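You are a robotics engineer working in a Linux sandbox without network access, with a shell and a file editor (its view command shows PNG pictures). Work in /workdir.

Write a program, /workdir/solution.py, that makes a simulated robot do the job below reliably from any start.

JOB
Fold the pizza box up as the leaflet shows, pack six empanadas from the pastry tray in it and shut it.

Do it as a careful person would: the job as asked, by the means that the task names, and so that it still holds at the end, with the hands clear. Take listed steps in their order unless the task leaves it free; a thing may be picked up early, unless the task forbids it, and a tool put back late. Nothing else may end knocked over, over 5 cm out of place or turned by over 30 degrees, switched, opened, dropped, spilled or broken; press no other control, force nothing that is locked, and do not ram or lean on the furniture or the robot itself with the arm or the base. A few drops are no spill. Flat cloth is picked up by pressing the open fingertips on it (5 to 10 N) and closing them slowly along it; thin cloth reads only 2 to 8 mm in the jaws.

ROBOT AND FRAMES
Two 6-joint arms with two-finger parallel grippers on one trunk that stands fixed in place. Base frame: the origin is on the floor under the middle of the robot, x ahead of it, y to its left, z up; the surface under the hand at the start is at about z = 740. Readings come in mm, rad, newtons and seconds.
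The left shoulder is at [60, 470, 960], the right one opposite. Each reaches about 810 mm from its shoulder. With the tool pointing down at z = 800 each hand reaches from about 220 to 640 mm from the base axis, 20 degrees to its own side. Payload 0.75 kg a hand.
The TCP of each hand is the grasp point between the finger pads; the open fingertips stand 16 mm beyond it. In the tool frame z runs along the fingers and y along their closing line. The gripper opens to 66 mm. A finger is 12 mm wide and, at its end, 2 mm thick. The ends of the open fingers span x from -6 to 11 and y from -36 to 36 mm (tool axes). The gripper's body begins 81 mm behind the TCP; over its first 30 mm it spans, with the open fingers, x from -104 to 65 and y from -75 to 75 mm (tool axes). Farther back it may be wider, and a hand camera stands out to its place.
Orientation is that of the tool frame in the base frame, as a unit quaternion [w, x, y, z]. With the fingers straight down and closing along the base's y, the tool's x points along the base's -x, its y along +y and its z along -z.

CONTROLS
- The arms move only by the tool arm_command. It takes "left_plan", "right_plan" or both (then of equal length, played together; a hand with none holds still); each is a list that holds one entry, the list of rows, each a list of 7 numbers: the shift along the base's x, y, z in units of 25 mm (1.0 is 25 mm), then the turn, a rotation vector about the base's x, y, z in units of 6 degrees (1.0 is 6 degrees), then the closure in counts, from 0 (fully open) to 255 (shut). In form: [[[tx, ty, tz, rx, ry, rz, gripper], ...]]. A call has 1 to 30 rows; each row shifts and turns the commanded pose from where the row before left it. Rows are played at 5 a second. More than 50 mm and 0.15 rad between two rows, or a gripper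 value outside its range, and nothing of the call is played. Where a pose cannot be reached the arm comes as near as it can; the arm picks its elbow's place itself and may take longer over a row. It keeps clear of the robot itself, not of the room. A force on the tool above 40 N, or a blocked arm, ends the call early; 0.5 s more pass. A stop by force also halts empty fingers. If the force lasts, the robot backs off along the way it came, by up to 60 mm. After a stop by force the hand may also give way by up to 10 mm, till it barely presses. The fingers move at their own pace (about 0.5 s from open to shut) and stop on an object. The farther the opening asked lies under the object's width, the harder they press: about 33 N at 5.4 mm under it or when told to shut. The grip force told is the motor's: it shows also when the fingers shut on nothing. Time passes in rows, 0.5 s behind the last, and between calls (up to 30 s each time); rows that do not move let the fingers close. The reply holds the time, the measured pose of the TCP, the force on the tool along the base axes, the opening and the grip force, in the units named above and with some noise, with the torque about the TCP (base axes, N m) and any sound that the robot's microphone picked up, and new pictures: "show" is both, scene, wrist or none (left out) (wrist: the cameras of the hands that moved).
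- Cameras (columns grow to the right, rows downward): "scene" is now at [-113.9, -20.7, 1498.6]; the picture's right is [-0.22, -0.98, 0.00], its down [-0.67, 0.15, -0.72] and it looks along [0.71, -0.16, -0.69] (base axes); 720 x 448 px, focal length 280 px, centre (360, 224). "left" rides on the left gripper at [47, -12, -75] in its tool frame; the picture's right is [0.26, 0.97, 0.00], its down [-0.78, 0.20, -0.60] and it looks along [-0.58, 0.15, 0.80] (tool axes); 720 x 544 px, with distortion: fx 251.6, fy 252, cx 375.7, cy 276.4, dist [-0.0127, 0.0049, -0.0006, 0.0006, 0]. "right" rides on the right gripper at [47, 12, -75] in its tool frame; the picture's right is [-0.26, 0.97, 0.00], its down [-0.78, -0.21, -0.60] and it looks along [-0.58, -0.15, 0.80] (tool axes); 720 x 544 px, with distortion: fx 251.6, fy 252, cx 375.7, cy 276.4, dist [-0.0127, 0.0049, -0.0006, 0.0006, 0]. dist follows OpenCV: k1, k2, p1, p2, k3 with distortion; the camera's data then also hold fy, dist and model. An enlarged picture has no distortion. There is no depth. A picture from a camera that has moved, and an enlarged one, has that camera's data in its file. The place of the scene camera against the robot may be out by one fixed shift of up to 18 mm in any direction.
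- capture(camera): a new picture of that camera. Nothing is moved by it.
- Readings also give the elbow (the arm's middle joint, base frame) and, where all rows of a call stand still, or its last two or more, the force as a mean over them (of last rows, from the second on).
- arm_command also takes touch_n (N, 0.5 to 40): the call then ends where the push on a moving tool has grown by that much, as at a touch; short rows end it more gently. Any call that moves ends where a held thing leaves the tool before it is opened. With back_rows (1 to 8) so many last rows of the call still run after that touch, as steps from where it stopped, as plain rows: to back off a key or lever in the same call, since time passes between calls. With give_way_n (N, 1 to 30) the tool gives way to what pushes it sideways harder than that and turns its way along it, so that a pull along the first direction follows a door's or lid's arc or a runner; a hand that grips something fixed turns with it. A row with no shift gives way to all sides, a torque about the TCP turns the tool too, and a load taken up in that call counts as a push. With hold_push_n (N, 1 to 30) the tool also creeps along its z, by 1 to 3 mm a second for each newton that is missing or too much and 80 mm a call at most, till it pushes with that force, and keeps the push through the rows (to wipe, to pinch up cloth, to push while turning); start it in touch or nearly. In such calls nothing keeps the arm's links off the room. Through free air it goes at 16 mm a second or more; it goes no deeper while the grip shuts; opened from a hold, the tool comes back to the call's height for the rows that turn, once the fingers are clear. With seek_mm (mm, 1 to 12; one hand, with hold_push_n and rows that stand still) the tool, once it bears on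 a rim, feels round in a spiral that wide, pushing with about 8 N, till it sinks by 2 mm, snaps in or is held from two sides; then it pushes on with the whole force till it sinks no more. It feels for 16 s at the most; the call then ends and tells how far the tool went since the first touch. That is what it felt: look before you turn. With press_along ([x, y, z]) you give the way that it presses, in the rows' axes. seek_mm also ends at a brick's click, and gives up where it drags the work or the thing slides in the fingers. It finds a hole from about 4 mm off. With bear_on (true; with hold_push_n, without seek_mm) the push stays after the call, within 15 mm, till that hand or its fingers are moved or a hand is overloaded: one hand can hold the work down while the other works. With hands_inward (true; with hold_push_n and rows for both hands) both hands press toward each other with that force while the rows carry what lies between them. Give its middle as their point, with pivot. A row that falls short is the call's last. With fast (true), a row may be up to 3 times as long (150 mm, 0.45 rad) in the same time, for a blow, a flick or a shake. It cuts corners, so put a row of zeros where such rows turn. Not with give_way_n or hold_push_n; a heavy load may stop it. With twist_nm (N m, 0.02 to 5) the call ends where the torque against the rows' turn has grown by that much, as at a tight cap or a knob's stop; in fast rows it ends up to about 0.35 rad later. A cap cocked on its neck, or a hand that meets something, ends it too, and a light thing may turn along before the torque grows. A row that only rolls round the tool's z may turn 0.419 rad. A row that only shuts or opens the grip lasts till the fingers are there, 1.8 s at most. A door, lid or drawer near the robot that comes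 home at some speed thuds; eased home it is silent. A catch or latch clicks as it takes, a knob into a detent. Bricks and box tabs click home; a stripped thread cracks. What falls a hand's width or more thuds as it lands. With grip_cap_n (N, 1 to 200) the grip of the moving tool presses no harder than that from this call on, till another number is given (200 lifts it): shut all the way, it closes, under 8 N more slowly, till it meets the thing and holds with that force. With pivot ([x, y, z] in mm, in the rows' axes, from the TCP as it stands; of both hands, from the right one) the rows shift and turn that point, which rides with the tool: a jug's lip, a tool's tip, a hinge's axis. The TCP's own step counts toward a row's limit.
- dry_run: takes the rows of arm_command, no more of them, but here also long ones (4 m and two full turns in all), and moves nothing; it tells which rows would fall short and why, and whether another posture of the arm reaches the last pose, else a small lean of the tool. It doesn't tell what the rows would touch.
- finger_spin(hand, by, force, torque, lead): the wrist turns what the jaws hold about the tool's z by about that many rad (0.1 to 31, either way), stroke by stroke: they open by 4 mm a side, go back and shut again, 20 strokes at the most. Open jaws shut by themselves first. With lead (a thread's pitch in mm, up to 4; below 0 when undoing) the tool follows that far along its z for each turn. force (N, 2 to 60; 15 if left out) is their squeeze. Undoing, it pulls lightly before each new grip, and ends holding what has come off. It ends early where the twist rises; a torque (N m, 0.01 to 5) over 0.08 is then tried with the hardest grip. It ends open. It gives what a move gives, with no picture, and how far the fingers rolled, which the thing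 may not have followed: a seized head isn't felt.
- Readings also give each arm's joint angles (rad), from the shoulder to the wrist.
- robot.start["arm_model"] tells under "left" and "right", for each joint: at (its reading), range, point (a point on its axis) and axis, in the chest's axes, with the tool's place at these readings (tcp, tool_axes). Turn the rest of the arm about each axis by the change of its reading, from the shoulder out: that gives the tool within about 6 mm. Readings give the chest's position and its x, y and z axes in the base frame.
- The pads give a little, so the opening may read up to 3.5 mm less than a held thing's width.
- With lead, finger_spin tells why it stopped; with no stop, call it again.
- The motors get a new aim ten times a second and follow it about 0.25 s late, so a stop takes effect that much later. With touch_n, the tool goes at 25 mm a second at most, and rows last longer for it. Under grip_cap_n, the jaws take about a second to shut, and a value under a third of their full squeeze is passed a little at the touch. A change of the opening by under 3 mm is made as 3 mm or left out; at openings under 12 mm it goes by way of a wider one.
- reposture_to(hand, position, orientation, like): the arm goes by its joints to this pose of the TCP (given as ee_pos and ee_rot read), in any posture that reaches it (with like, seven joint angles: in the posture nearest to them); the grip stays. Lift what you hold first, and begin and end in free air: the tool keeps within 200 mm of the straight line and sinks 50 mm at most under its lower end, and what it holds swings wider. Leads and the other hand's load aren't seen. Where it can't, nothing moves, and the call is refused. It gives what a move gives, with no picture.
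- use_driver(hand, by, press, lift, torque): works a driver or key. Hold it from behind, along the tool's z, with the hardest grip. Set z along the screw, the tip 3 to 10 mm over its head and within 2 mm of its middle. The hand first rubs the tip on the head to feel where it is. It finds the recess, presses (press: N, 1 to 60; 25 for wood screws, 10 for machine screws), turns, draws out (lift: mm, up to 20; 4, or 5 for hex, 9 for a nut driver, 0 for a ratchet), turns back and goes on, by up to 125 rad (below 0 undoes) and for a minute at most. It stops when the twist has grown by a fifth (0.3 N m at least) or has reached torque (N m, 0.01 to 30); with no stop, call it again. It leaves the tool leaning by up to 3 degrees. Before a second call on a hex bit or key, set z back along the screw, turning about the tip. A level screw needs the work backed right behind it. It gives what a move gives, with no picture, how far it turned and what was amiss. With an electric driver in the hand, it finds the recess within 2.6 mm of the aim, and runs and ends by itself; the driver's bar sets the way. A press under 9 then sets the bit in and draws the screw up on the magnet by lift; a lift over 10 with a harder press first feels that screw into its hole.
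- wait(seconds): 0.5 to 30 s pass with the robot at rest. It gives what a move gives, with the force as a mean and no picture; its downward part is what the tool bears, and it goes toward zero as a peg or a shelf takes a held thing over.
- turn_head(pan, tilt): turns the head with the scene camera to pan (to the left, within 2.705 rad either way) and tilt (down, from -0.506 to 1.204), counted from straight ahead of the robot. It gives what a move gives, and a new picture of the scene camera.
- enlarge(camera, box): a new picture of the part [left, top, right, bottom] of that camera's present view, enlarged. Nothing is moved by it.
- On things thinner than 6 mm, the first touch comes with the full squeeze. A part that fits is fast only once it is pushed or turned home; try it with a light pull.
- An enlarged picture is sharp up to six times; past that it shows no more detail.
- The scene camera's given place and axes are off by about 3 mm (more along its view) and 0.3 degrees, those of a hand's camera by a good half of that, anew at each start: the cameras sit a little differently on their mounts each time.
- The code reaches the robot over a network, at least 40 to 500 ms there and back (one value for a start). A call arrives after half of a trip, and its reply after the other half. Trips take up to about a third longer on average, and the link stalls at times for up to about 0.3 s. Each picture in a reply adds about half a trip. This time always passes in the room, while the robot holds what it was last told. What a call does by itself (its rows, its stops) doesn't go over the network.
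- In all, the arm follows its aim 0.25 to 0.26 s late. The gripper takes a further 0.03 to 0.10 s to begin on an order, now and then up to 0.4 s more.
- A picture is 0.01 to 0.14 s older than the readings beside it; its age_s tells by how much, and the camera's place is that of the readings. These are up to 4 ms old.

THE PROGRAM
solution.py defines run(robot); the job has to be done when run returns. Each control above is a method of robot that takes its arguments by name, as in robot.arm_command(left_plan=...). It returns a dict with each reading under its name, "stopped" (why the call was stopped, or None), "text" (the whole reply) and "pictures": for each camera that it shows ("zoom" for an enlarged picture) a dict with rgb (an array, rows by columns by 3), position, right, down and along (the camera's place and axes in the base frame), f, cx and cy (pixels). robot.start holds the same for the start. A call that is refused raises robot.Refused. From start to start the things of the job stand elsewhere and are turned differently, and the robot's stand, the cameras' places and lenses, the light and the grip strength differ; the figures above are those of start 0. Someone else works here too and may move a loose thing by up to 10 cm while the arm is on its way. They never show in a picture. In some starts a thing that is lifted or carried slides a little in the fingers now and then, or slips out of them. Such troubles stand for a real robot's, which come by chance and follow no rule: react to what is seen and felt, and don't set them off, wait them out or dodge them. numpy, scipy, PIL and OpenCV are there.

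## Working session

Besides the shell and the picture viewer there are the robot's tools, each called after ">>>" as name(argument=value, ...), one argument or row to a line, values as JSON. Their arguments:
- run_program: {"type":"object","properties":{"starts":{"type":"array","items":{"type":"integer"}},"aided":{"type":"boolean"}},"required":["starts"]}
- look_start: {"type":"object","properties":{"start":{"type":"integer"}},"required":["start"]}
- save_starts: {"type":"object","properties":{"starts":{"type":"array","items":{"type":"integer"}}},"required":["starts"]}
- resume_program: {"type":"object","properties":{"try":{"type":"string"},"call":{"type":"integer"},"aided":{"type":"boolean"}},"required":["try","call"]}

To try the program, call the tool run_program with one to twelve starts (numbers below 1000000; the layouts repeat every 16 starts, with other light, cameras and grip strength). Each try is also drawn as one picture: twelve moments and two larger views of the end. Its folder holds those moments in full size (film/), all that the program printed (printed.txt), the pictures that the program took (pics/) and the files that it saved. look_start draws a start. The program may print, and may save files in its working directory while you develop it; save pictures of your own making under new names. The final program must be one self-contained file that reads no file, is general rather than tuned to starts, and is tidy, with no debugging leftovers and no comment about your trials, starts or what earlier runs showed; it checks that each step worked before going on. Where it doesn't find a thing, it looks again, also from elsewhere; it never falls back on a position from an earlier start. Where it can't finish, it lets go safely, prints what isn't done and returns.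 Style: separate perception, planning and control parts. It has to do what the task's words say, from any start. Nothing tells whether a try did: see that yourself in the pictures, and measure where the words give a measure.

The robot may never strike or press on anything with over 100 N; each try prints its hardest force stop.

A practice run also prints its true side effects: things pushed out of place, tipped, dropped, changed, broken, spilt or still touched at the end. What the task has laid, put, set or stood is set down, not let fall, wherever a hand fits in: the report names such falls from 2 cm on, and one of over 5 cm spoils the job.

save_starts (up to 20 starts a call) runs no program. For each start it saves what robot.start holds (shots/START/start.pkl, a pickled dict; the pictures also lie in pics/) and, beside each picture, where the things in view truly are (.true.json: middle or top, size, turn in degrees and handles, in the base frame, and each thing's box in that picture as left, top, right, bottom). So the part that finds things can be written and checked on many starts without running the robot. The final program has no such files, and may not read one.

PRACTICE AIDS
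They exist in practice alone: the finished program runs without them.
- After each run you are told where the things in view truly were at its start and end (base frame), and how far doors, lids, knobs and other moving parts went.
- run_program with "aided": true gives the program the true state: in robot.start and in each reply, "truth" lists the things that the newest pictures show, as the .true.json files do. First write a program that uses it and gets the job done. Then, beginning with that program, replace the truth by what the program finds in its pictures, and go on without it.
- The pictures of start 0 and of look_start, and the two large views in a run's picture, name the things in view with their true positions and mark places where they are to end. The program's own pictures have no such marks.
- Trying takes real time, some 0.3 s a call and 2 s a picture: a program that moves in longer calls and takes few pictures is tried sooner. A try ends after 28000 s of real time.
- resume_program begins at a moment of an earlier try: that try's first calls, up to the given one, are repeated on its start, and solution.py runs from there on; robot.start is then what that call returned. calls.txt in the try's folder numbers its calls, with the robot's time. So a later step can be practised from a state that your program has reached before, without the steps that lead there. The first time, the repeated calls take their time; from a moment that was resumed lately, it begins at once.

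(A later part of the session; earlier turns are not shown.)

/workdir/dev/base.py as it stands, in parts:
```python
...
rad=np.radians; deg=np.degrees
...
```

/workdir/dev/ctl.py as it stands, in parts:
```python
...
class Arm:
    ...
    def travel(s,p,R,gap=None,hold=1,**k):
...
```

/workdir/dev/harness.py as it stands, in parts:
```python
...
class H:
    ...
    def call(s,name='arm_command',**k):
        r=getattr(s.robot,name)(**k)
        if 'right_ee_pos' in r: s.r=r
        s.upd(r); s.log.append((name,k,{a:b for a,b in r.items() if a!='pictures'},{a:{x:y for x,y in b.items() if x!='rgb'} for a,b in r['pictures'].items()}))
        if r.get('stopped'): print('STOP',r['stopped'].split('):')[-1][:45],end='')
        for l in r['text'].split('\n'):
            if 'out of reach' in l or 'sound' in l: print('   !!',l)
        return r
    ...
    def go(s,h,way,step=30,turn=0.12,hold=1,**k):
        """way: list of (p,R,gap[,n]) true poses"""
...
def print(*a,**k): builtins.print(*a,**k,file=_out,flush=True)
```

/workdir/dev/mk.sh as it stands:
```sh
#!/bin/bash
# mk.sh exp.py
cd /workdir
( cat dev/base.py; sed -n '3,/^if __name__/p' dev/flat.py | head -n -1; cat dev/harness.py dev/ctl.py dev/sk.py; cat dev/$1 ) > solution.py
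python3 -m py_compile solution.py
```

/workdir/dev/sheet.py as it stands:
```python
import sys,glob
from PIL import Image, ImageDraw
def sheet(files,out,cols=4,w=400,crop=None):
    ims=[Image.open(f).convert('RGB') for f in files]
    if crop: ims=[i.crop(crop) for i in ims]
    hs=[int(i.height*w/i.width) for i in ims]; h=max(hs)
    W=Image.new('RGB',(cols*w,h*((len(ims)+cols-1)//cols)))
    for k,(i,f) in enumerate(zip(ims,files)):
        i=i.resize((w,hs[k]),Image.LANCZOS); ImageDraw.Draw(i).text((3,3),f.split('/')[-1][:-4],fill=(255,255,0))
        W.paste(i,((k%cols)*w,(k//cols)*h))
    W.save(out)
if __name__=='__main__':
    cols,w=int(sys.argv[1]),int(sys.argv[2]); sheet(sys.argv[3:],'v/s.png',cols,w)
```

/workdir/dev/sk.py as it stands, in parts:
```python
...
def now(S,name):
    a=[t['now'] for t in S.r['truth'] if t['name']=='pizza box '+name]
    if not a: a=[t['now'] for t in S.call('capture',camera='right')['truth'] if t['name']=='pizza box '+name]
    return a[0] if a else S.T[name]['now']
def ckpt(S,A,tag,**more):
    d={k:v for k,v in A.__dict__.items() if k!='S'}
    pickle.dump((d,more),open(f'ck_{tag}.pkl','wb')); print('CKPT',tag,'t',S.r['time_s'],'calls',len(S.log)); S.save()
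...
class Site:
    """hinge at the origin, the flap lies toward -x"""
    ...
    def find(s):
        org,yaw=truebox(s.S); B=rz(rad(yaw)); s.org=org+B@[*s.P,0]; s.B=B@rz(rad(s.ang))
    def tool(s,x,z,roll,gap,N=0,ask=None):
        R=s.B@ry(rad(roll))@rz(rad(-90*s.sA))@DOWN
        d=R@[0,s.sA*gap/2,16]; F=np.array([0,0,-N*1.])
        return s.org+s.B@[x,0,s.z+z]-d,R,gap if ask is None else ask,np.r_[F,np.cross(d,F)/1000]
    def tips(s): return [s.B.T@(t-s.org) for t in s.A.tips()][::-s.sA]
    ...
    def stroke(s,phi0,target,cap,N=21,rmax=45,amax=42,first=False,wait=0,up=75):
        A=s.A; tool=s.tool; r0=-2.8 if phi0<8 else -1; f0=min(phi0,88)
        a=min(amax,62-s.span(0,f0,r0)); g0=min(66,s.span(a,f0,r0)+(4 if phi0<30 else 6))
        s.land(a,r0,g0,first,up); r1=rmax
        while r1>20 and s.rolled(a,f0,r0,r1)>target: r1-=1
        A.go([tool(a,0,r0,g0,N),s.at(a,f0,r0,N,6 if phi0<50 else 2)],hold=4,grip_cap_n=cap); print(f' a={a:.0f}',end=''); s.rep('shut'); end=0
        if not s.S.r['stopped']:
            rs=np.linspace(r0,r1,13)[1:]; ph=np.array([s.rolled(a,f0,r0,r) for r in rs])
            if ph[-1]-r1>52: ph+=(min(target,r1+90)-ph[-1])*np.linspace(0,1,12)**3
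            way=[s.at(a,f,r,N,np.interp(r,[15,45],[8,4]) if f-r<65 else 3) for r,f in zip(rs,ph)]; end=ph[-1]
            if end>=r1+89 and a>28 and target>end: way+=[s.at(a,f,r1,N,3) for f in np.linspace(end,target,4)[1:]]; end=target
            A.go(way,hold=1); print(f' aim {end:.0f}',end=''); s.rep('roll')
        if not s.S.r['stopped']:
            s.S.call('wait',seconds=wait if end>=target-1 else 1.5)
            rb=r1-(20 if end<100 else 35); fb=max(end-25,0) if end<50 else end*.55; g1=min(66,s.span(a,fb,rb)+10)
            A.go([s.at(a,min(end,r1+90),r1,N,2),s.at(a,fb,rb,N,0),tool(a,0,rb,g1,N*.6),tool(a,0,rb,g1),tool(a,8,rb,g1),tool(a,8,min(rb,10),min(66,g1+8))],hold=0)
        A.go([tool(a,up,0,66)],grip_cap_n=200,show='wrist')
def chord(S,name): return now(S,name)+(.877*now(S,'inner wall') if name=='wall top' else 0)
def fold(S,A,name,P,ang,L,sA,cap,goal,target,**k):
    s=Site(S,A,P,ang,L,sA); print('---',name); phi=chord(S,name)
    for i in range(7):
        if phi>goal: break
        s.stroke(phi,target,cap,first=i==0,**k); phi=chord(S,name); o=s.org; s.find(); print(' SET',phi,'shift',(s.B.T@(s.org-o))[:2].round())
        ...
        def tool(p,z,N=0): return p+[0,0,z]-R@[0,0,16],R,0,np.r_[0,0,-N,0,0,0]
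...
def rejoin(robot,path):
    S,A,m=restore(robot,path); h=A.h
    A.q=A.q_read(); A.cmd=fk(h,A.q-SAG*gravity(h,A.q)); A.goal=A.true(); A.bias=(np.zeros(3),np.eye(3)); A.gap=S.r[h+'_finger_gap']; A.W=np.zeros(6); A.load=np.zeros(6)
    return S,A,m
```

View /workdir/v/s.png

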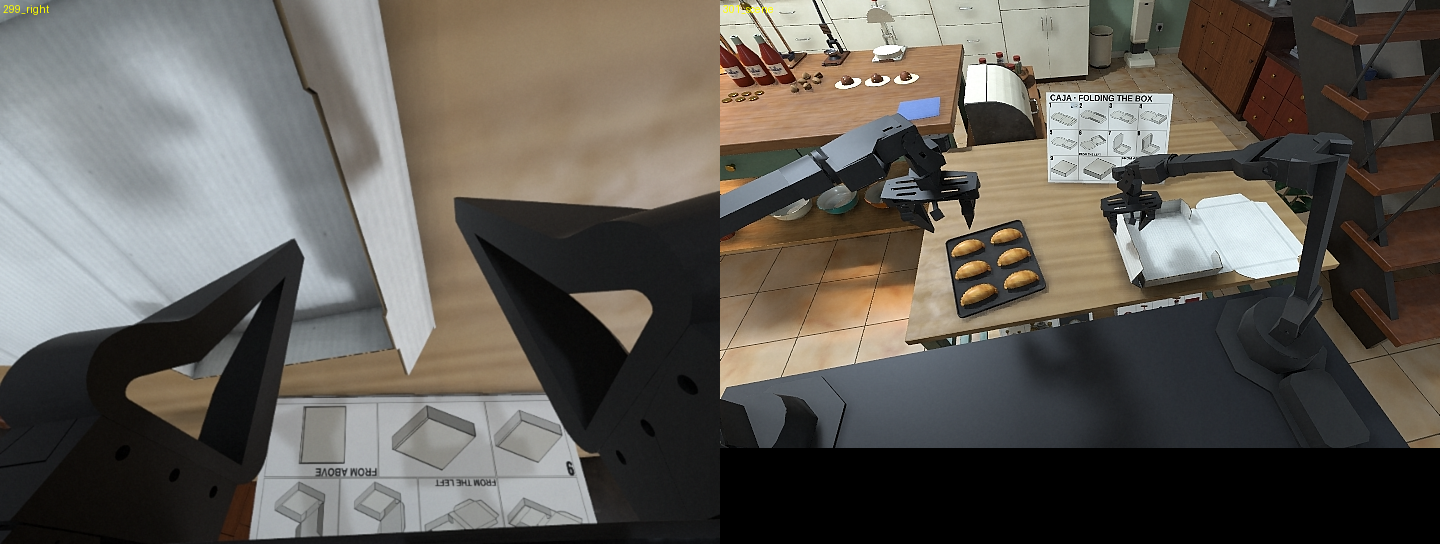

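View /workdir/runs/030_start3/film.png

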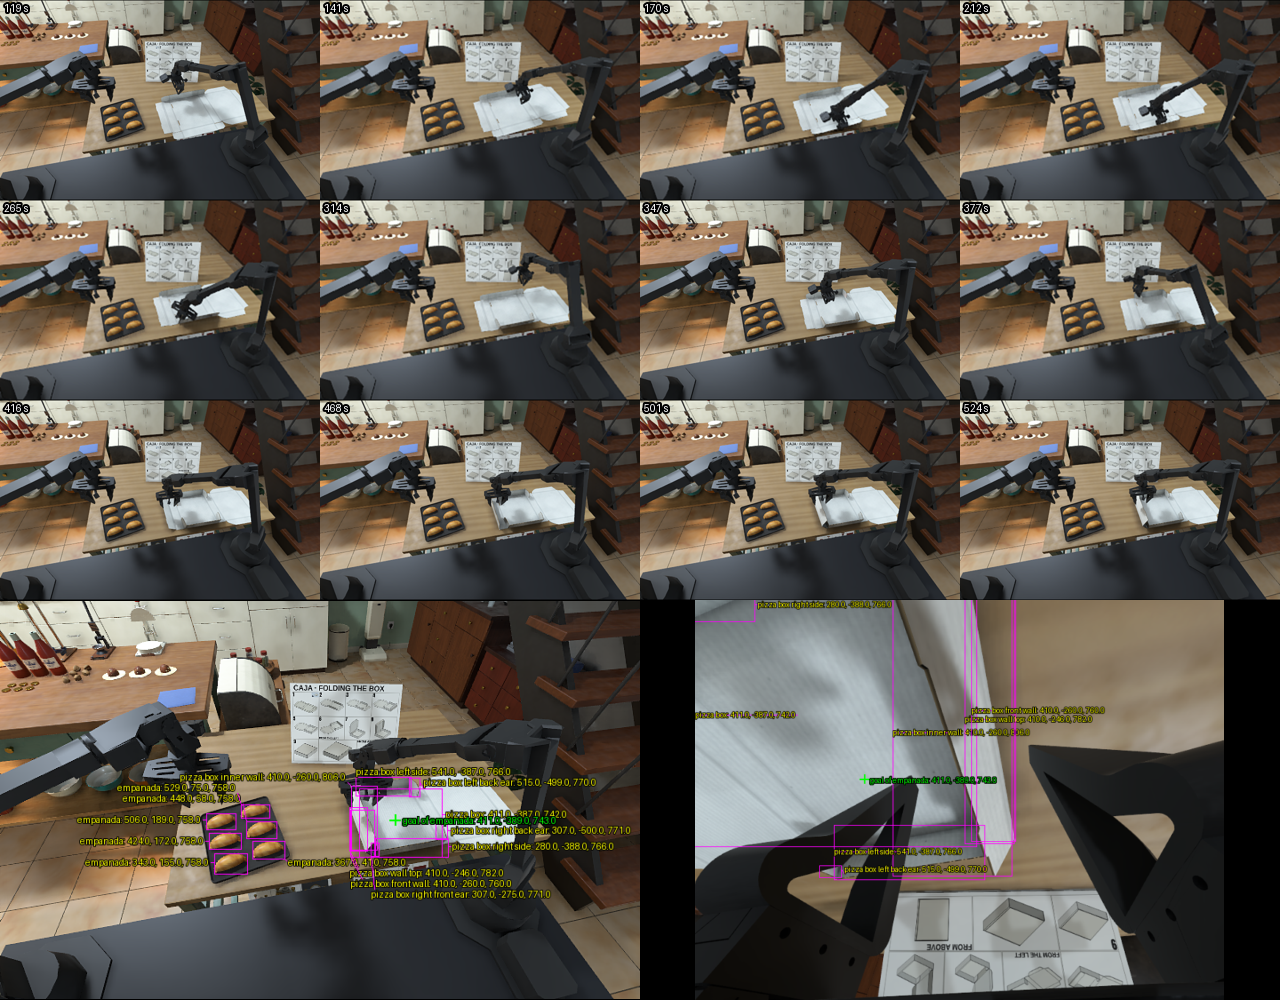

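View /workdir/v/leaf.png

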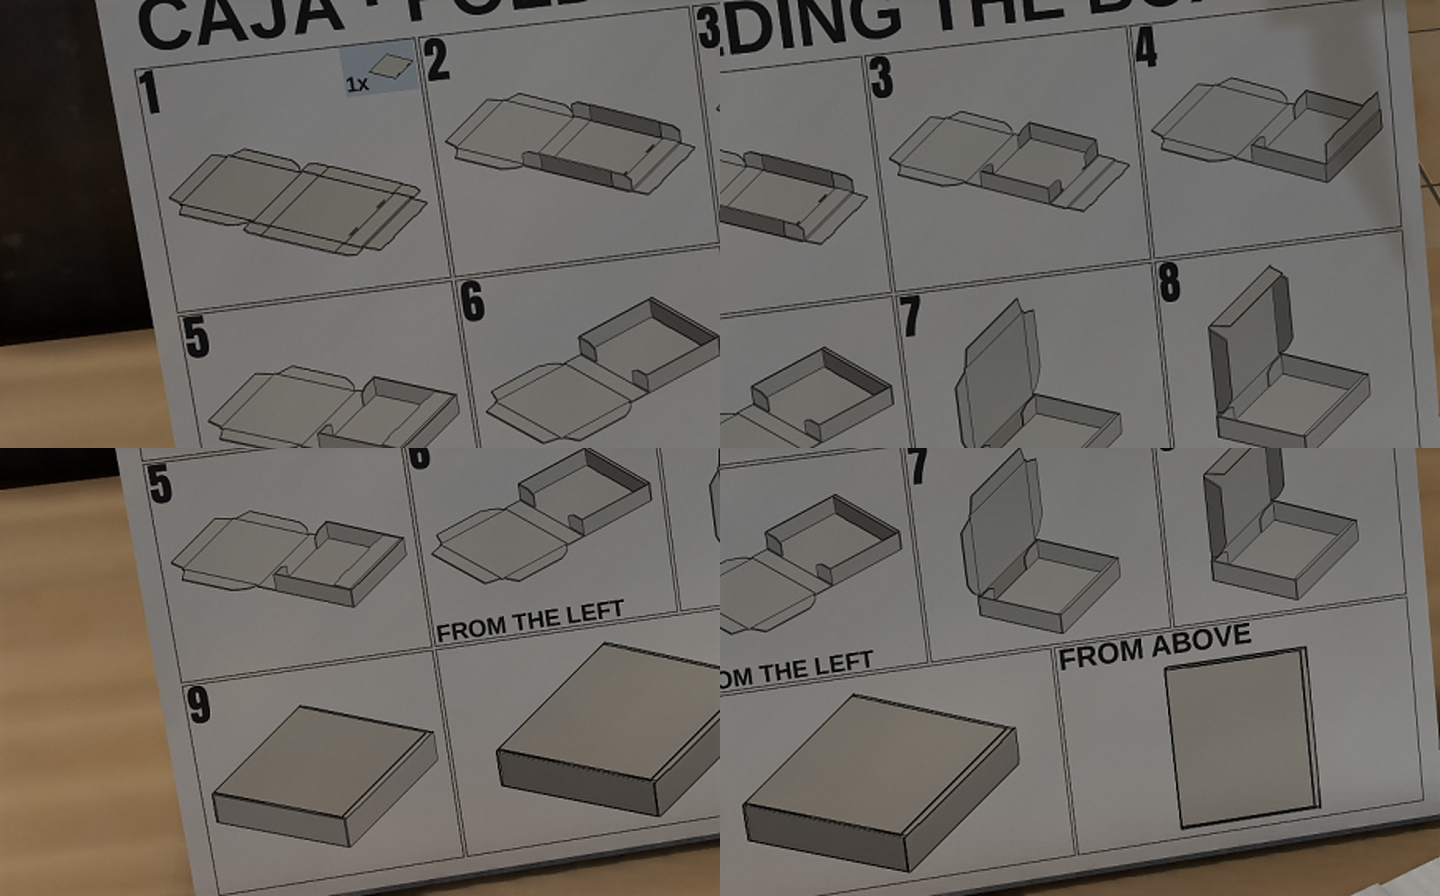

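```bash
cd /workdir; cat > dev/e21.py <<'EOF'
def u2(a): return np.array([-np.cos(rad(a)),np.sin(rad(a))])
def chain(th,top,inn,a):
    H1=np.array([0,1.5])+49.3*u2(th); H2=H1+6.6*u2(th+top); o=th+top+inn
    return H1,H2+(a-6.6)*u2(o)+1.5*u2(o-90)
def allang(S):
    r=S.call('capture',camera='scene'); d={t['name'].replace('pizza box ',''):t for t in r['truth']}
    ab=lambda n:''.join(w[0] for w in n.split())
    return ' '.join(f"{ab(n)}={t['now']:.0f}" for n,t in d.items() if 'now' in t and abs(t['now'])>.9)+' box %.0f,%.0f,%.0f y%.1f t%s'%(*d['pizza box']['centre'],d['pizza box']['yaw']-180,d['pizza box']['tilt'])
def run(robot):
    S,A,_=rejoin(robot,'/workdir/runs/030_start3/ck_front.pkl')
    s=Site(S,A,(0,111.6),-90,52,-1); s.z=0
    print(allang(S))
    def st(th,top,inn,a,N,b=None,roll=None,gap=None,lift=0):
        H1,P=chain(th,top,inn,a)
        if b is not None:
            Bt=H1-b*u2(th)+1.5*u2(th-90); d=P-Bt; gap=np.hypot(*d); roll=-deg(np.arctan2(d[1],d[0]))
        if roll is None:
            roll=0; gap=P[0]+1.5
        return s.tool(P[0]-lift*.5,P[1]+lift,roll,gap,N)
    def rep(n):
        t=s.tips(); r=S.r
        print(n,'A',t[0][[0,2]].round(1),'B',t[1][[0,2]].round(1),'g',r['right_finger_gap'],'n',r['right_finger_force'],'F',(s.B.T@r['right_force']).round()[[0,2]],allang(S))
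    A.travel(*st(50,70,0,36,0,roll=-43,gap=52,lift=45)[:3])
    A.go([st(50,70,0,36,0,roll=-43,gap=52,lift=12)],free=True,show='wrist'); rep('hover')
    steps=[dict(th=50,top=70,inn=0,a=36,N=0,roll=-43,gap=52),dict(th=62,top=74,inn=5,a=36,N=3,roll=-43,gap=52),dict(th=74,top=77,inn=8,a=36,N=5,roll=-38,gap=48),
      dict(th=84,top=79,inn=10,a=36,N=7,b=12),dict(th=92,top=80,inn=14,a=36,N=10,b=13),dict(th=92,top=84,inn=35,a=37,N=10,b=20),dict(th=91,top=86,inn=60,a=38,N=9),dict(th=90,top=88,inn=80,a=38,N=8),dict(th=90,top=90,inn=90,a=38,N=8)]
    for i,k in enumerate(steps):
        A.go([st(**k)],step=5,hold=1,show='wrist',grip_cap_n=25); rep(i)
    p,R,g,W=st(**steps[-1]); A.go([(p,R,0,W)],hold=3,show='wrist'); rep('shut')
    A.go([(p,R,30)],hold=2); A.go([(p+[0,0,90],R,66)],show='wrist'); rep('up')
    ckpt(S,A,'lock')
EOF
bash dev/mk.sh e21.py
```

```text
(no output)
```

>>> resume_program(
  try="runs/030_start3",
  call=258,
  aided=true,
)

```text
start 3: the program ran to its end; ended at 547 s after 28 calls; force stops 3, the hardest at 52 N; side effects: none; picture: runs/031_start3/film.png
truly, at the start (base frame, mm): pizza box middle [447.0, -328.0, 741.0], turned -178.0 degrees; empanada middle [448.0, 58.0, 758.0], turned -75.0 degrees; pizza box inside top [447.0, -330.0, 743.0], turned -178.0 degrees; empanada middle [367.0, 41.0, 758.0], turned -81.0 degrees; empanada middle [529.0, 75.0, 758.0], turned -82.0 degrees; empanada middle [506.0, 189.0, 758.0], turned -76.0 degrees; empanada middle [343.0, 155.0, 758.0], turned -74.0 degrees; empanada middle [424.0, 172.0, 758.0], turned -80.0 degrees; pastry tray middle [437.0, 115.0, 746.0], turned -78.0 degrees; pizza box right front ear middle [291.0, -197.0, 741.0], turned to 0.0 degrees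 (shut 90.0, open 0.0); pizza box wall top middle [440.0, -164.0, 741.0], turned to -0.0 degrees (shut 90.0, open 0.0); pizza box inner wall middle [439.0, -137.0, 741.0], turned to 0.0 degrees (shut 90.0, open 0.0); pizza box front wall middle [442.0, -192.0, 741.0], turned to -0.0 degrees (shut 90.0, open 0.0); pizza box right side middle [296.0, -334.0, 741.0], turned to 0.0 degrees (shut 90.0, open 0.0); pizza box left front ear middle [592.0, -185.0, 741.0], turned to 0.0 degrees (shut 90.0, open 0.0); pizza box right back ear middle [302.0, -470.0, 741.0], turned to 0.0 degrees (shut 90.0, open 0.0)
truly, at the end (base frame, mm): pizza box middle [418.0, -444.0, 742.0], turned -179.0 degrees; empanada middle [448.0, 58.0, 758.0], turned -75.0 degrees; pizza box inside top [418.0, -446.0, 743.0], turned -179.0 degrees; empanada middle [367.0, 41.0, 758.0], turned -81.0 degrees; empanada middle [529.0, 75.0, 758.0], turned -82.0 degrees; empanada middle [506.0, 189.0, 758.0], turned -76.0 degrees; empanada middle [343.0, 155.0, 758.0], turned -74.0 degrees; empanada middle [424.0, 172.0, 758.0], turned -80.0 degrees; pizza box inner wall middle [417.0, -304.0, 794.0], turned to 1.5 degrees (shut 90.0, open 0.0); pizza box wall top middle [416.0, -292.0, 770.0], turned to 85.8 degrees (shut 90.0, open 0.0); pizza box front wall middle [417.0, -311.0, 754.0], turned to 30.5 degrees (shut 90.0, open 0.0); pizza box right front ear middle [315.0, -332.0, 771.0], turned to 81.0 degrees (shut 90.0, open 0.0); pizza box left front ear middle [518.0, -332.0, 770.0], turned to 84.4 degrees (shut 90.0, open 0.0); pizza box right side middle [287.0, -446.0, 766.0], turned to 80.1 degrees (shut 90.0, open 0.0); pizza box left side middle [548.0, -442.0, 766.0], turned to 82.1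 degrees (shut 90.0, open 0.0); pizza box right back ear middle [316.0, -557.0, 770.0], turned to 82.0 degrees (shut 90.0, open 0.0)
truly, parts that move: pizza box right front ear turns from 90 (shut) to 0 (open) degrees: 0 at the start, 0 to 117.6 on the way, 81 at the end; pizza box wall top turns from 90 (shut) to 0 (open) degrees: -0 at the start, -0 to 143.8 on the way, 85.8 at the end; pizza box inner wall turns from 90 (shut) to 0 (open) degrees: 0 at the start, -0.9 to 13.2 on the way, 1.5 at the end; pizza box front wall turns from 90 (shut) to 0 (open) degrees: -0 at the start, -0.1 to 87.3 on the way, 30.5 at the end; pizza box right side turns from 90 (shut) to 0 (open) degrees: 0 at the start, 0 to 89.6 on the way, 80.1 at the end; pizza box left front ear turns from 90 (shut) to 0 (open) degrees: 0 at the start, -0.9 to 143.9 on the way, 84.4 at the end; pizza box right back ear turns from 90 (shut) to 0 (open) degrees: 0 at the start, 0 to 82.6 on the way, 82 at the end; pizza box left back ear turns from 90 (shut) to 0 (open) degrees: 82.4 at the start, 81.7 to 82.4 on the way, 81.7 at the end
```

```bash
cd /workdir; d=runs/031_start3; cat $d/out.txt; python3 dev/sheet.py 4 360 $(ls $d/pics/*right.png | tail -12)
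```

```text
wt=70 fw=50 rfe=81 ls=81 rs=79 rbe=82 lbe=82 box 411,-387,742 y-360.0 t0
hover A [-20.2  83.7] B [-58.   48.1] g 51.9 n 0.0 F [-1.  1.] wt=70 fw=50 rfe=81 ls=81 rs=79 lbe=82 rbe=82 box 411,-387,742 y-360.0 t0
0 A [-15.3  70.9] B [-53.4  35.7] g 51.9 n 0.0 F [-2.  2.] wt=72 fw=50 rfe=81 rs=79 ls=81 rbe=82 lbe=82 box 411,-387,742 y-360.0 t0
1 A [ 3.  67.4] B [-35.2  32.3] g 51.9 n 0.0 F [-6. -3.] wt=86 fw=50 rfe=81 rs=79 ls=81 rbe=82 lbe=82 box 410,-396,742 y-359.0 t0
2 A [18.3 62.5] B [-20.6  32.3] g 49.2 n 1.1 F [-6.  0.] wt=94 iw=1 fw=58 rfe=89 rs=79 ls=81 rbe=82 lbe=82 box 410,-400,741 y-359.0 t0
3 A [29.4 58.3] B [-6.5 39.1] g 40.7 n 1.8 F [-4.  6.] wt=96 iw=2 fw=68 rfe=106 rs=82 ls=83 rbe=82 lbe=82 box 410,-400,741 y-359.0 t0
4 A [36.4 53.8] B [-2.3 41.3] g 40.7 n 1.8 F [-4. 13.] wt=99 iw=3 fw=75 rfe=117 rs=89 ls=89 rbe=82 lbe=82 box 410,-400,741 y-359.0 t0
5 A [37.  52.6] B [-0.7 46.1] g 38.2 n 5.0 F [ 3. 33.] wt=97 iw=7 fw=76 rfe=118 rs=90 ls=90 rbe=82 lbe=82 box 410,-400,741 y-359.0 t0
STOP  the force on the tool passed its limit at 526 A [38.4 54.1] B [-1.3 49.4] g 40.0 n 0.1 F [3. 7.] wt=99 iw=4 fw=73 rfe=103 rs=89 ls=89 rbe=82 lbe=82 box 412,-404,741 y-359.0 t0
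STOP  the force on the tool passed its limit at 517 A [25.  54.1] B [ 1.5 52.4] g 23.6 n 0.1 F [-1.  5.] wt=100 iw=5 fw=70 rfe=96 rs=89 ls=90 rbe=82 lbe=82 box 416,-402,741 y-360.0 t0
STOP  the force on the tool passed its limit at 478 A [13.8 54.1] B [ 2.2 53.8] g 11.6 n 0.0 F [-1.  1.] iw=4 wt=103 fw=58 rfe=88 rs=89 ls=89 rbe=82 lbe=82 box 418,-402,741 y-359.0 t0
shut A [ 3.5 23.8] B [ 3.5 23.8] g 0.0 n 18.0 F [-2.  6.] iw=6 fw=9 wt=143 rfe=94 lfe=94 rs=83 ls=84 rbe=82 box 415,-414,742 y-359.0 t0
up A [ 37.6 113.6] B [-28.  113.9] g 65.6 n 0.0 F [ 0. -4.] iw=2 wt=86 fw=30 rfe=81 lfe=84 rs=80 ls=82 rbe=82 box 418,-444,742 y-359.0 t0
CKPT lock t 546.8 calls 28
```

View /workdir/v/s.png

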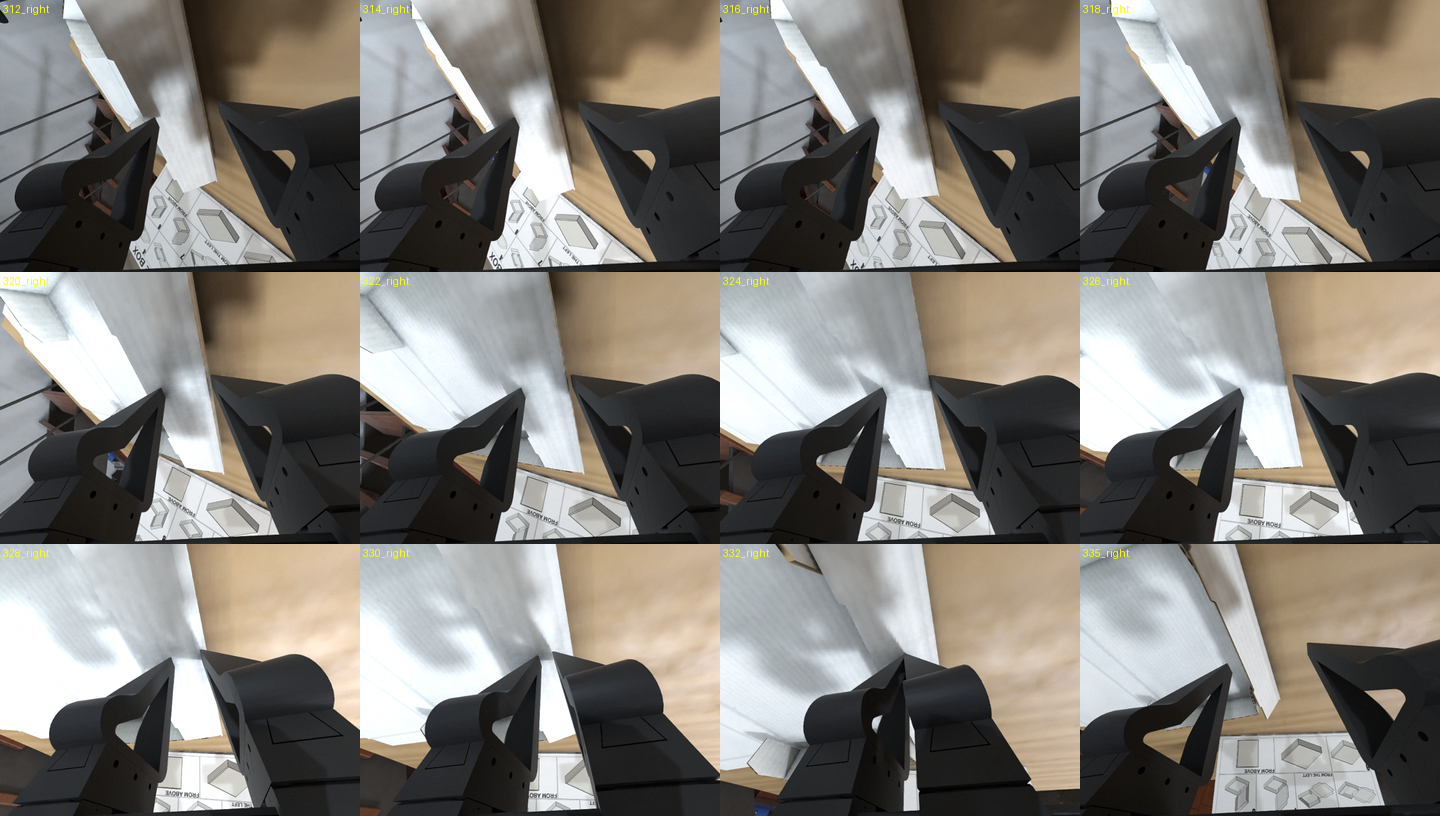

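```bash
cd /workdir; grep -l "e=-[0-9]" runs/*/out.txt; grep -h "e=-[1-9]" runs/*/out.txt | cut -c1-330 | head -20
```

```text
runs/027_start3/out.txt
runs/028_start3/out.txt
runs/029_start3/out.txt
 140 A 32.5,0.8 r 45.6 g 21.9 n 3.0 F [-1.  8.] q5 92 rs=139.2 rfe=-12.5 rbe=-12.5 | T -0.0
TARGET 150 0 SET 77.4 rs=77.4 rfe=-2.6 rbe=-2.7 box[479.0, -317.0, 742.0],180.0,t0
a 44 132 A 40.3,0.4 r 45.3 g 29.8 n 0.1 F [-9. 21.] q5 93 rs=134.0 rfe=-2.7 rbe=-2.7 | T -0.21
 140 A 40.1,0.3 r 45.1 g 22.1 n 16.1 F [-0.  3.] q5 93 rs=147.1 rfe=-28.4 rbe=-28.3 | T -0.08
TARGET 162 0 SET 81.5 rs=81.5 rfe=-9.4 rbe=-9.4 box[482.0, -316.0, 742.0],180.0,t0
a 44 132 A 40.4,0.7 r 45.0 g 30.2 n 0.1 F [-8. 17.] q5 94 rs=133.7 rfe=-9.4 rbe=-9.4 | T -0.19
 140 A 39.5,0.4 r 45.3 g 24.0 n 0.0 F [-10.  25.] q5 94 rs=142.6 rfe=-20.3 rbe=-20.3 | T 0.25
 150 A 38.6,0.6 r 46.1 g 20.7 n 5.8 F [-14.  24.] q5 94 rs=146.9 rfe=-28.1 rbe=-28.0 | T 0.06
 156 A 39.1,1.6 r 45.8 g 18.5 n 8.4 F [-9. 18.] q5 94 rs=148.5 rfe=-30.2 rbe=-30.7 | T 0.56
 162 A 39.4,2.1 r 46.1 g 16.5 n 9.6 F [-13.  22.] q5 94 rs=150.4 rfe=-36.0 rbe=-36.5 | T 0.41
TARGET 162 15 SET 94.7 rs=94.7 rfe=-39.9 rbe=-39.9 box[493.0, -313.0, 742.0],180.0,t0
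 a=29 shut A 30.2,-0.2 r -1.6 g 58.0 n 4.9 F [ 4. 21.] q5 58 ls=54.0 | aim 135 roll A 30.3,1.1 r 44.6 g 19.9 n 6.9 F [-3. 21.] q5 24 ls=137.0 lfe=-3.5 lbe=-3.5 | SET 82.5 shift [1. 2.]
lfe=-1.0 ls=82.2 box[398.0, -334.0, 742.0],-176.0,t0
lfe=-1.0 ls=82.2 box[398.0, -334.0, 742.0],-176.0,t0 [-4.1, -11.2, 13.5]
lfe=-1.0 ls=82.2 box[398.0, -334.0, 742.0],-176.0,t0
 a=21 shut A 18.9,-0.1 r -0.8 g 59.4 n 6.9 F [-0. 21.] q5 26 rs=36.0 ls=81.7 | aim 135 roll A 17.7,0.6 r 45.4 g 13.6 n 3.5 F [-11.  21.] q5 87 rs=135.5 rfe=-1.6 rbe=-1.6 ls=81.7 | SET 80.6 shift [-1.  1.]
rs=80.6 lfe=-1.0 rbe=-1.1 ls=81.7 box[460.0, -327.0, 742.0],-176.0,t0
rfe=138.1 rs=78.8 rbe=-1.1 lfe=-1.0 box[453.0, -340.0, 741.0],-180.0,t0 [4.4, 4.7, 1.8]
rfe=81.1 rs=79.3 lfe=-1.0 rbe=-1.1 ls=81.7 box[454.0, -338.0, 742.0],180.0,t0
rbe=82.8 rs=79.5 rfe=81.0 lbe=-1.0 ls=81.7 box[448.0, -335.0, 742.0],-178.0,t0
```

```bash
cd /workdir; python3 - <<'EOF'
import re
s=open('dev/sk.py').read()
s=s.replace("s.S.call('wait',seconds=wait if end>=target-1 else 1.5)","pause(s.S,wait if end>=target-1 else 1.5)")
s+='''def pause(S,t):
    while t>0: S.call('wait',seconds=max(.5,min(t,30))); t-=30
def u2(a): return np.array([-np.cos(rad(a)),np.sin(rad(a))])
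def allang(S):
    r=S.call('capture',camera='scene'); d={t['name'].replace('pizza box ',''):t for t in r['truth']}
    ab=lambda n:''.join(w[0] for w in n.split())
    return ' '.join(f"{ab(n)}={t['now']:.0f}" for n,t in sorted(d.items()) if 'now' in t and abs(t['now'])>.9)+' box %.0f,%.0f,%.0f y%.0f t%s'%(*d['pizza box']['centre'],d['pizza box']['yaw']%360-180,d['pizza box']['tilt'])
'''
open('dev/sk.py','w').write(s)
EOF
cat > dev/e22.py <<'EOF'
def run(robot):
    S,A,_=rejoin(robot,'/workdir/runs/030_start3/ck_front.pkl')
    s=Site(S,A,(0,111.6),-90,52,-1)
    s.stroke(50,92,12,first=True,wait=90,up=95,amax=14); print(allang(S))
    pause(S,20); print(allang(S))
    ckpt(S,A,'long')
    s.find(); s.z=0
    def rep(n):
        t=s.tips(); r=S.r
        print(n,'A',t[0][[0,2]].round(1),'B',t[1][[0,2]].round(1),'g',r['right_finger_gap'],'n',r['right_finger_force'],'F',(s.B.T@r['right_force']).round()[[0,2]],allang(S))
    th0=now(S,'front wall'); ps0=chord(S,'wall top'); o0=th0+ps0
    d0=max(0,130-o0); e=7+53.6*np.sin(rad(d0))
    def st(th,ps,N,over=0,aw=None,lift=0,gap=None):
        H1=np.array([0,1.5])+49.3*u2(th); c=53.6 if ps<100 else np.interp(ps,[100,180],[53.6,47.5]); E=H1+c*u2(th+ps)
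        aw=min(180,th+ps+d0) if aw is None else aw; w=u2(aw); t=u2(aw+90); P=E+e*t
        k=np.linalg.solve(np.c_[w,-u2(th)],P-(H1+1.5*u2(th-90))); g=max(k[0],(E-H1)@w+1.5)
        if gap: P=P+w*(gap-g)/2; g=gap
        P=P-t*lift
        return s.tool(P[0],P[1],aw-180,g,N,max(0,g-over))
    print('e',e,'o',o0)
    A.travel(*st(th0,ps0,0,gap=66,lift=50)[:3]); A.go([st(th0,ps0,0,gap=66,lift=20)],free=True); A.go([st(th0,ps0,0,gap=66)],free=True,show='wrist'); rep('down')
    A.go([st(th0,ps0,0,over=12)],hold=4,grip_cap_n=25,show='wrist'); rep('grip')
    for th,ps,N in ((65,ps0+8,6),(78,ps0+5,14),(91,62,20),(91,45,20),(91,75,20),(91,95,20),(91,120,18)):
        A.go([st(th,ps,N,over=12)],step=6,show='wrist'); rep((th,ps))
    ckpt(S,A,'mid')
EOF
bash dev/mk.sh e22.py
```

```text
(no output)
```

>>> resume_program(
  try="runs/030_start3",
  call=258,
  aided=true,
)

```text
start 3: the program ran to its end; ended at 672 s after 37 calls; force stops 0; side effects: emp box front is still touched; picture: runs/032_start3/film.png
truly, at the start (base frame, mm): pizza box middle [447.0, -328.0, 741.0], turned -178.0 degrees; empanada middle [448.0, 58.0, 758.0], turned -75.0 degrees; pizza box inside top [447.0, -330.0, 743.0], turned -178.0 degrees; empanada middle [367.0, 41.0, 758.0], turned -81.0 degrees; empanada middle [529.0, 75.0, 758.0], turned -82.0 degrees; empanada middle [506.0, 189.0, 758.0], turned -76.0 degrees; empanada middle [343.0, 155.0, 758.0], turned -74.0 degrees; empanada middle [424.0, 172.0, 758.0], turned -80.0 degrees; pastry tray middle [437.0, 115.0, 746.0], turned -78.0 degrees; pizza box right front ear middle [291.0, -197.0, 741.0], turned to 0.0 degrees (shut 90.0, open 0.0); pizza box wall top middle [440.0, -164.0, 741.0],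 turned to -0.0 degrees (shut 90.0, open 0.0); pizza box inner wall middle [439.0, -137.0, 741.0], turned to 0.0 degrees (shut 90.0, open 0.0); pizza box front wall middle [442.0, -192.0, 741.0], turned to -0.0 degrees (shut 90.0, open 0.0); pizza box right side middle [296.0, -334.0, 741.0], turned to 0.0 degrees (shut 90.0, open 0.0); pizza box left front ear middle [592.0, -185.0, 741.0], turned to 0.0 degrees (shut 90.0, open 0.0); pizza box right back ear middle [302.0, -470.0, 741.0], turned to 0.0 degrees (shut 90.0, open 0.0)
truly, at the end (base frame, mm): pizza box middle [405.0, -440.0, 742.0], turned -179.0 degrees; empanada middle [448.0, 58.0, 758.0], turned -75.0 degrees; pizza box inside top [405.0, -441.0, 743.0], turned -179.0 degrees; empanada middle [367.0, 41.0, 758.0], turned -81.0 degrees; empanada middle [529.0, 75.0, 758.0], turned -82.0 degrees; empanada middle [506.0, 189.0, 758.0], turned -76.0 degrees; empanada middle [343.0, 155.0, 758.0], turned -74.0 degrees; empanada middle [424.0, 172.0, 758.0], turned -80.0 degrees; pizza box front wall middle [403.0, -307.0, 755.0], turned to 31.8 degrees (shut 90.0, open 0.0); pizza box wall top middle [402.0, -288.0, 771.0], turned to 85.7 degrees (shut 90.0, open 0.0); pizza box inner wall middle [403.0, -301.0, 794.0], turned to 1.3 degrees (shut 90.0, open 0.0); pizza box right front ear middle [301.0, -328.0, 770.0], turned to 81.0 degrees (shut 90.0, open 0.0); pizza box left side middle [534.0, -438.0, 766.0], turned to 82.8 degrees (shut 90.0, open 0.0); pizza box right side middle [274.0, -441.0, 766.0], turned to 80.9 degrees (shut 90.0, open 0.0); pizza box left back ear middle [509.0, -550.0, 769.0], turned to 81.8 degrees (shut 90.0, open 0.0); pizza box right back ear middle [303.0,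 -553.0, 770.0], turned to 82.1 degrees (shut 90.0, open 0.0)
truly, parts that move: pizza box right front ear turns from 90 (shut) to 0 (open) degrees: 0 at the start, 0 to 107 on the way, 81 at the end; pizza box wall top turns from 90 (shut) to 0 (open) degrees: -0 at the start, -0 to 110.5 on the way, 85.7 at the end; pizza box inner wall turns from 90 (shut) to 0 (open) degrees: 0 at the start, 0 to 3.9 on the way, 1.3 at the end; pizza box front wall turns from 90 (shut) to 0 (open) degrees: -0 at the start, -0 to 89.1 on the way, 31.8 at the end; pizza box right side turns from 90 (shut) to 0 (open) degrees: 0 at the start, 0 to 85.7 on the way, 80.9 at the end; pizza box left front ear turns from 90 (shut) to 0 (open) degrees: 0 at the start, 0 to 0 on the way, 0 at the end; pizza box right back ear turns from 90 (shut) to 0 (open) degrees: 0 at the start, 0 to 82.2 on the way, 82.1 at the end; pizza box left side turns from 90 (shut) to 0 (open) degrees: 80.7 at the start, 80.7 to 86.4 on the way, 82.8 at the end
```

```bash
cd /workdir; d=$(ls -d runs/* | tail -1); cat $d/out.txt; tail -3 $d/printed.txt; python3 dev/sheet.py 3 400 $(ls $d/pics/*right.png | tail -9)
```

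```text
 land 3.2,1.2 F13 land -1.7,0.3 F6 a=14 shut A 12.4,-0.2 r -1.3 g 45.6 n 0.2 F [-5. 18.] q5 41 fw=49.9 wt=70.0 rfe=81.0 rs=79.0 ls=80.7 rbe=82.2 lbe=81.9 | aim 92 roll A 12.9,-0.1 r 26.4 g 30.9 n 0.1 F [-2. 18.] q5 36 fw=89.0 wt=68.5 rfe=106.8 |fw=51 lbe=82 ls=81 rbe=82 rfe=81 rs=80 wt=70 box 410,-391,742 y1 t0
fw=51 lbe=82 ls=81 rbe=82 rfe=81 rs=80 wt=70 box 410,-391,742 y1 t0
CKPT long t 653.4 calls 16
e 15.26826093554211 o 121.12620000000001
down A [12.2 80.1] B [-30.   29.8] g 65.7 n 0.1 F [-5. -2.] fw=51 ls=81 rbe=82 rfe=81 rs=80 wt=70 box 410,-391,742 y1 t0
grip A [ 8.5 73.7] B [-25.7  33.5] g 52.7 n 20.6 F [-4. -0.] fw=38 iw=2 lbe=82 ls=81 rbe=82 rfe=81 rs=80 wt=80 box 411,-398,745 y1 t1
(65, 78.0262) A [28.  58.1] B [-18.4  33.3] g 52.6 n 20.4 F [-4. -0.] fw=51 iw=2 lbe=82 ls=81 rbe=82 rfe=81 rs=80 wt=91 box 410,-401,742 y1 t0
(78, 75.0262) A [37.8 50.8] B [-12.2  34.8] g 52.5 n 20.6 F [-7.  4.] fw=57 iw=2 lbe=82 ls=81 rbe=82 rfe=90 rs=80 wt=95 box 409,-404,741 y1 t0
(91, 62) A [46.8 49.8] B [-3.3 33.9] g 52.5 n 20.4 F [-7. 11.] fw=56 iw=3 lbe=82 ls=82 rbe=82 rfe=90 rs=80 wt=96 box 408,-414,742 y1 t0
(91, 45) A [43.1 60.2] B [-0.3 30.6] g 52.5 n 20.5 F [3. 2.] fw=47 iw=2 lbe=82 ls=82 rbe=82 rfe=81 rs=80 wt=88 box 407,-420,742 y1 t0
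(91, 75) A [52.9 33.3] B [ 2.4 28.4] g 50.7 n 20.9 F [-5.  6.] fw=47 iw=4 lbe=82 ls=86 rbe=82 rfe=106 rs=86 wt=110 box 406,-427,741 y2 t0
STOP  the held thing left the tool; the commanded (91, 95) A [50.3 16.8] B [ 8.8 16.5] g 41.5 n 0.0 F [0. 2.] fw=40 iw=1 lbe=82 ls=83 rbe=82 rfe=81 rs=81 wt=86 box 405,-440,742 y1 t0
(91, 120) A [41.5  7.9] B [6.3 7.8] g 35.2 n 0.5 F [ 2. 10.] fw=32 iw=1 lbe=82 ls=83 rbe=82 rfe=81 rs=81 wt=86 box 405,-440,742 y1 t0
CKPT mid t 672.2 calls 37
```

View /workdir/v/s.png

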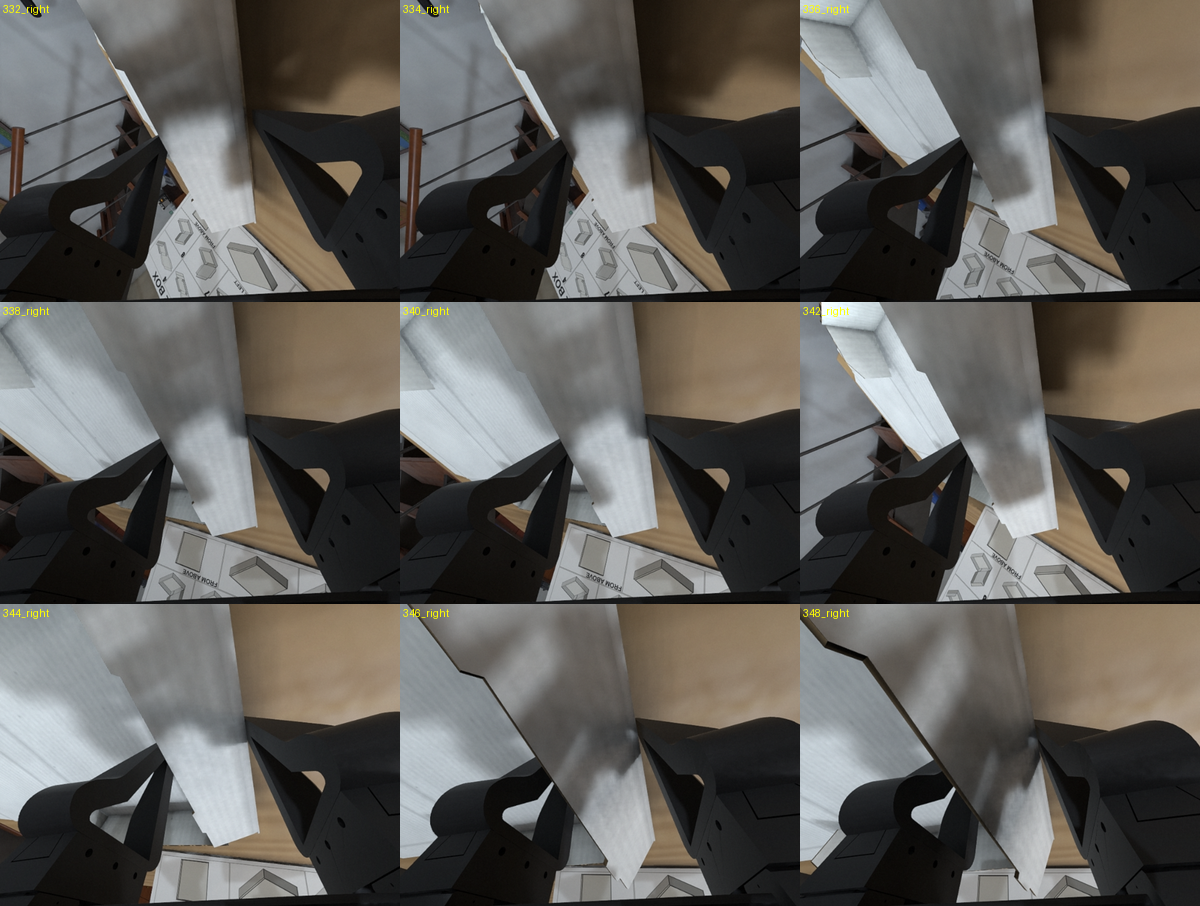

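```bash
cd /workdir; sed -n 183,190p runs/030_start3/calls.txt; cat >> dev/sk.py <<'EOF'
def srep(s,n):
    t=s.tips(); r=s.S.r
    print(n,'A',t[0][[0,2]].round(1),'B',t[1][[0,2]].round(1),'g',r['right_finger_gap'],'n',r['right_finger_force'],'F',(s.B.T@r['right_force']).round()[[0,2]],allang(s.S))
def apex(th): return np.array([0,1.5])+49.3*u2(th)
def raise_front(S,A,dbg=True):
    s=Site(S,A,(0,111.6),-90,52,-1); s.z=0; th0=now(S,'front wall'); ps0=chord(S,'wall top')
    def st(th,ps,gap,N=0,a=20,ask=None):
        o=th+ps; P=apex(th)+a*u2(o)+gap/2*u2(o+90); return s.tool(P[0],P[1],o-90,gap,N,ask)
    A.travel(*st(th0,ps0,22,a=100)[:3]); A.go([st(th0,ps0,22,a=66)],free=True); A.go([st(th0,ps0,22)],free=True,show='wrist'); srep(s,'in')
    A.go([st(th0,ps0,3,ask=0)],hold=4,grip_cap_n=30); srep(s,'grip')
    for th,ps,N in ((20,max(ps0,50),2),(45,60,2),(68,68,4),(80,64,12),(92,55,16)):
        A.go([st(th,ps,3,N,ask=0)],step=6,show='wrist'); srep(s,(th,ps))
    pause(S,8); srep(s,'held')
    A.go([st(75,55,3,4,ask=0),st(52,46,3,0,ask=0),st(52,46,22)],grip_cap_n=200); A.go([st(52,46,22,a=80)],show='wrist'); srep(s,'out')
def lock_front(S,A):
    s=Site(S,A,(0,111.6),-90,52,-1); s.z=0; th0=now(S,'front wall'); ps0=chord(S,'wall top')
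    def st(th,top,inn,roll,gap,N,dx=0,lift=0,a=37):
        o=th+top+inn; H2=apex(th)+6.6*u2(th+top); face=roll+110
        if o<face: P=H2+47*u2(o)+1.5*u2(o-90)-17*u2(face)
        else: P=H2+(a-6.6)*u2(o)+1.5*u2(o-90)
        if o<200: P=P-2*u2(roll+180)
        if gap is None: gap=P[0]+1.5
        return s.tool(P[0]+dx-lift*.6,P[1]+lift,roll,gap,N)
    A.travel(*st(th0,ps0,0,35,46,0,lift=50)[:3]); A.go([st(th0,ps0,0,35,46,0,lift=12)],free=True,show='wrist'); srep(s,'hover')
    for k in ((th0,ps0,0,35,46,0),(56,62,0,35,46,4,2),(68,68,0,35,46,5,4),(80,68,2,30,46,6,6),(91,68,4,15,46,6,8),(91,82,10,0,46,6,8),(91,85,30,0,None,6,8),(91,86,55,0,None,6,8),(90,88,78,0,None,6,8),(90,90,90,0,None,6,8)):
        A.go([st(*k)],step=5,show='wrist',grip_cap_n=25); srep(s,k[:3])
        if S.r['stopped']: break
    else:
        p,R,g,W=st(*k); A.go([(p,R,0,W)],hold=3,show='wrist'); srep(s,'shut')
    p,R=A.goal; A.go([(p,R,max(30,A.gap))],hold=2); A.go([(p+[0,0,90],R,66)],show='wrist'); srep(s,'up')
EOF
cat > dev/e23.py <<'EOF'
def run(robot):
    S,A,_=rejoin(robot,'/workdir/runs/030_start3/ck_ears.pkl')
    fold(S,A,'wall top',(0,160.9),-90,53.6,-1,12,40,78,wait=8)
    ckpt(S,A,'top')
    raise_front(S,A)
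    ckpt(S,A,'front')
    lock_front(S,A)
    ckpt(S,A,'lock')
EOF
bash dev/mk.sh e23.py
```

```text
183 371.3 s arm_command
184 376.9 s wait
185 380.2 s arm_command
186 381.6 s arm_command
187 381.7 s capture
188 383.6 s arm_command
189 384.9 s arm_command
190 386.7 s arm_command
```

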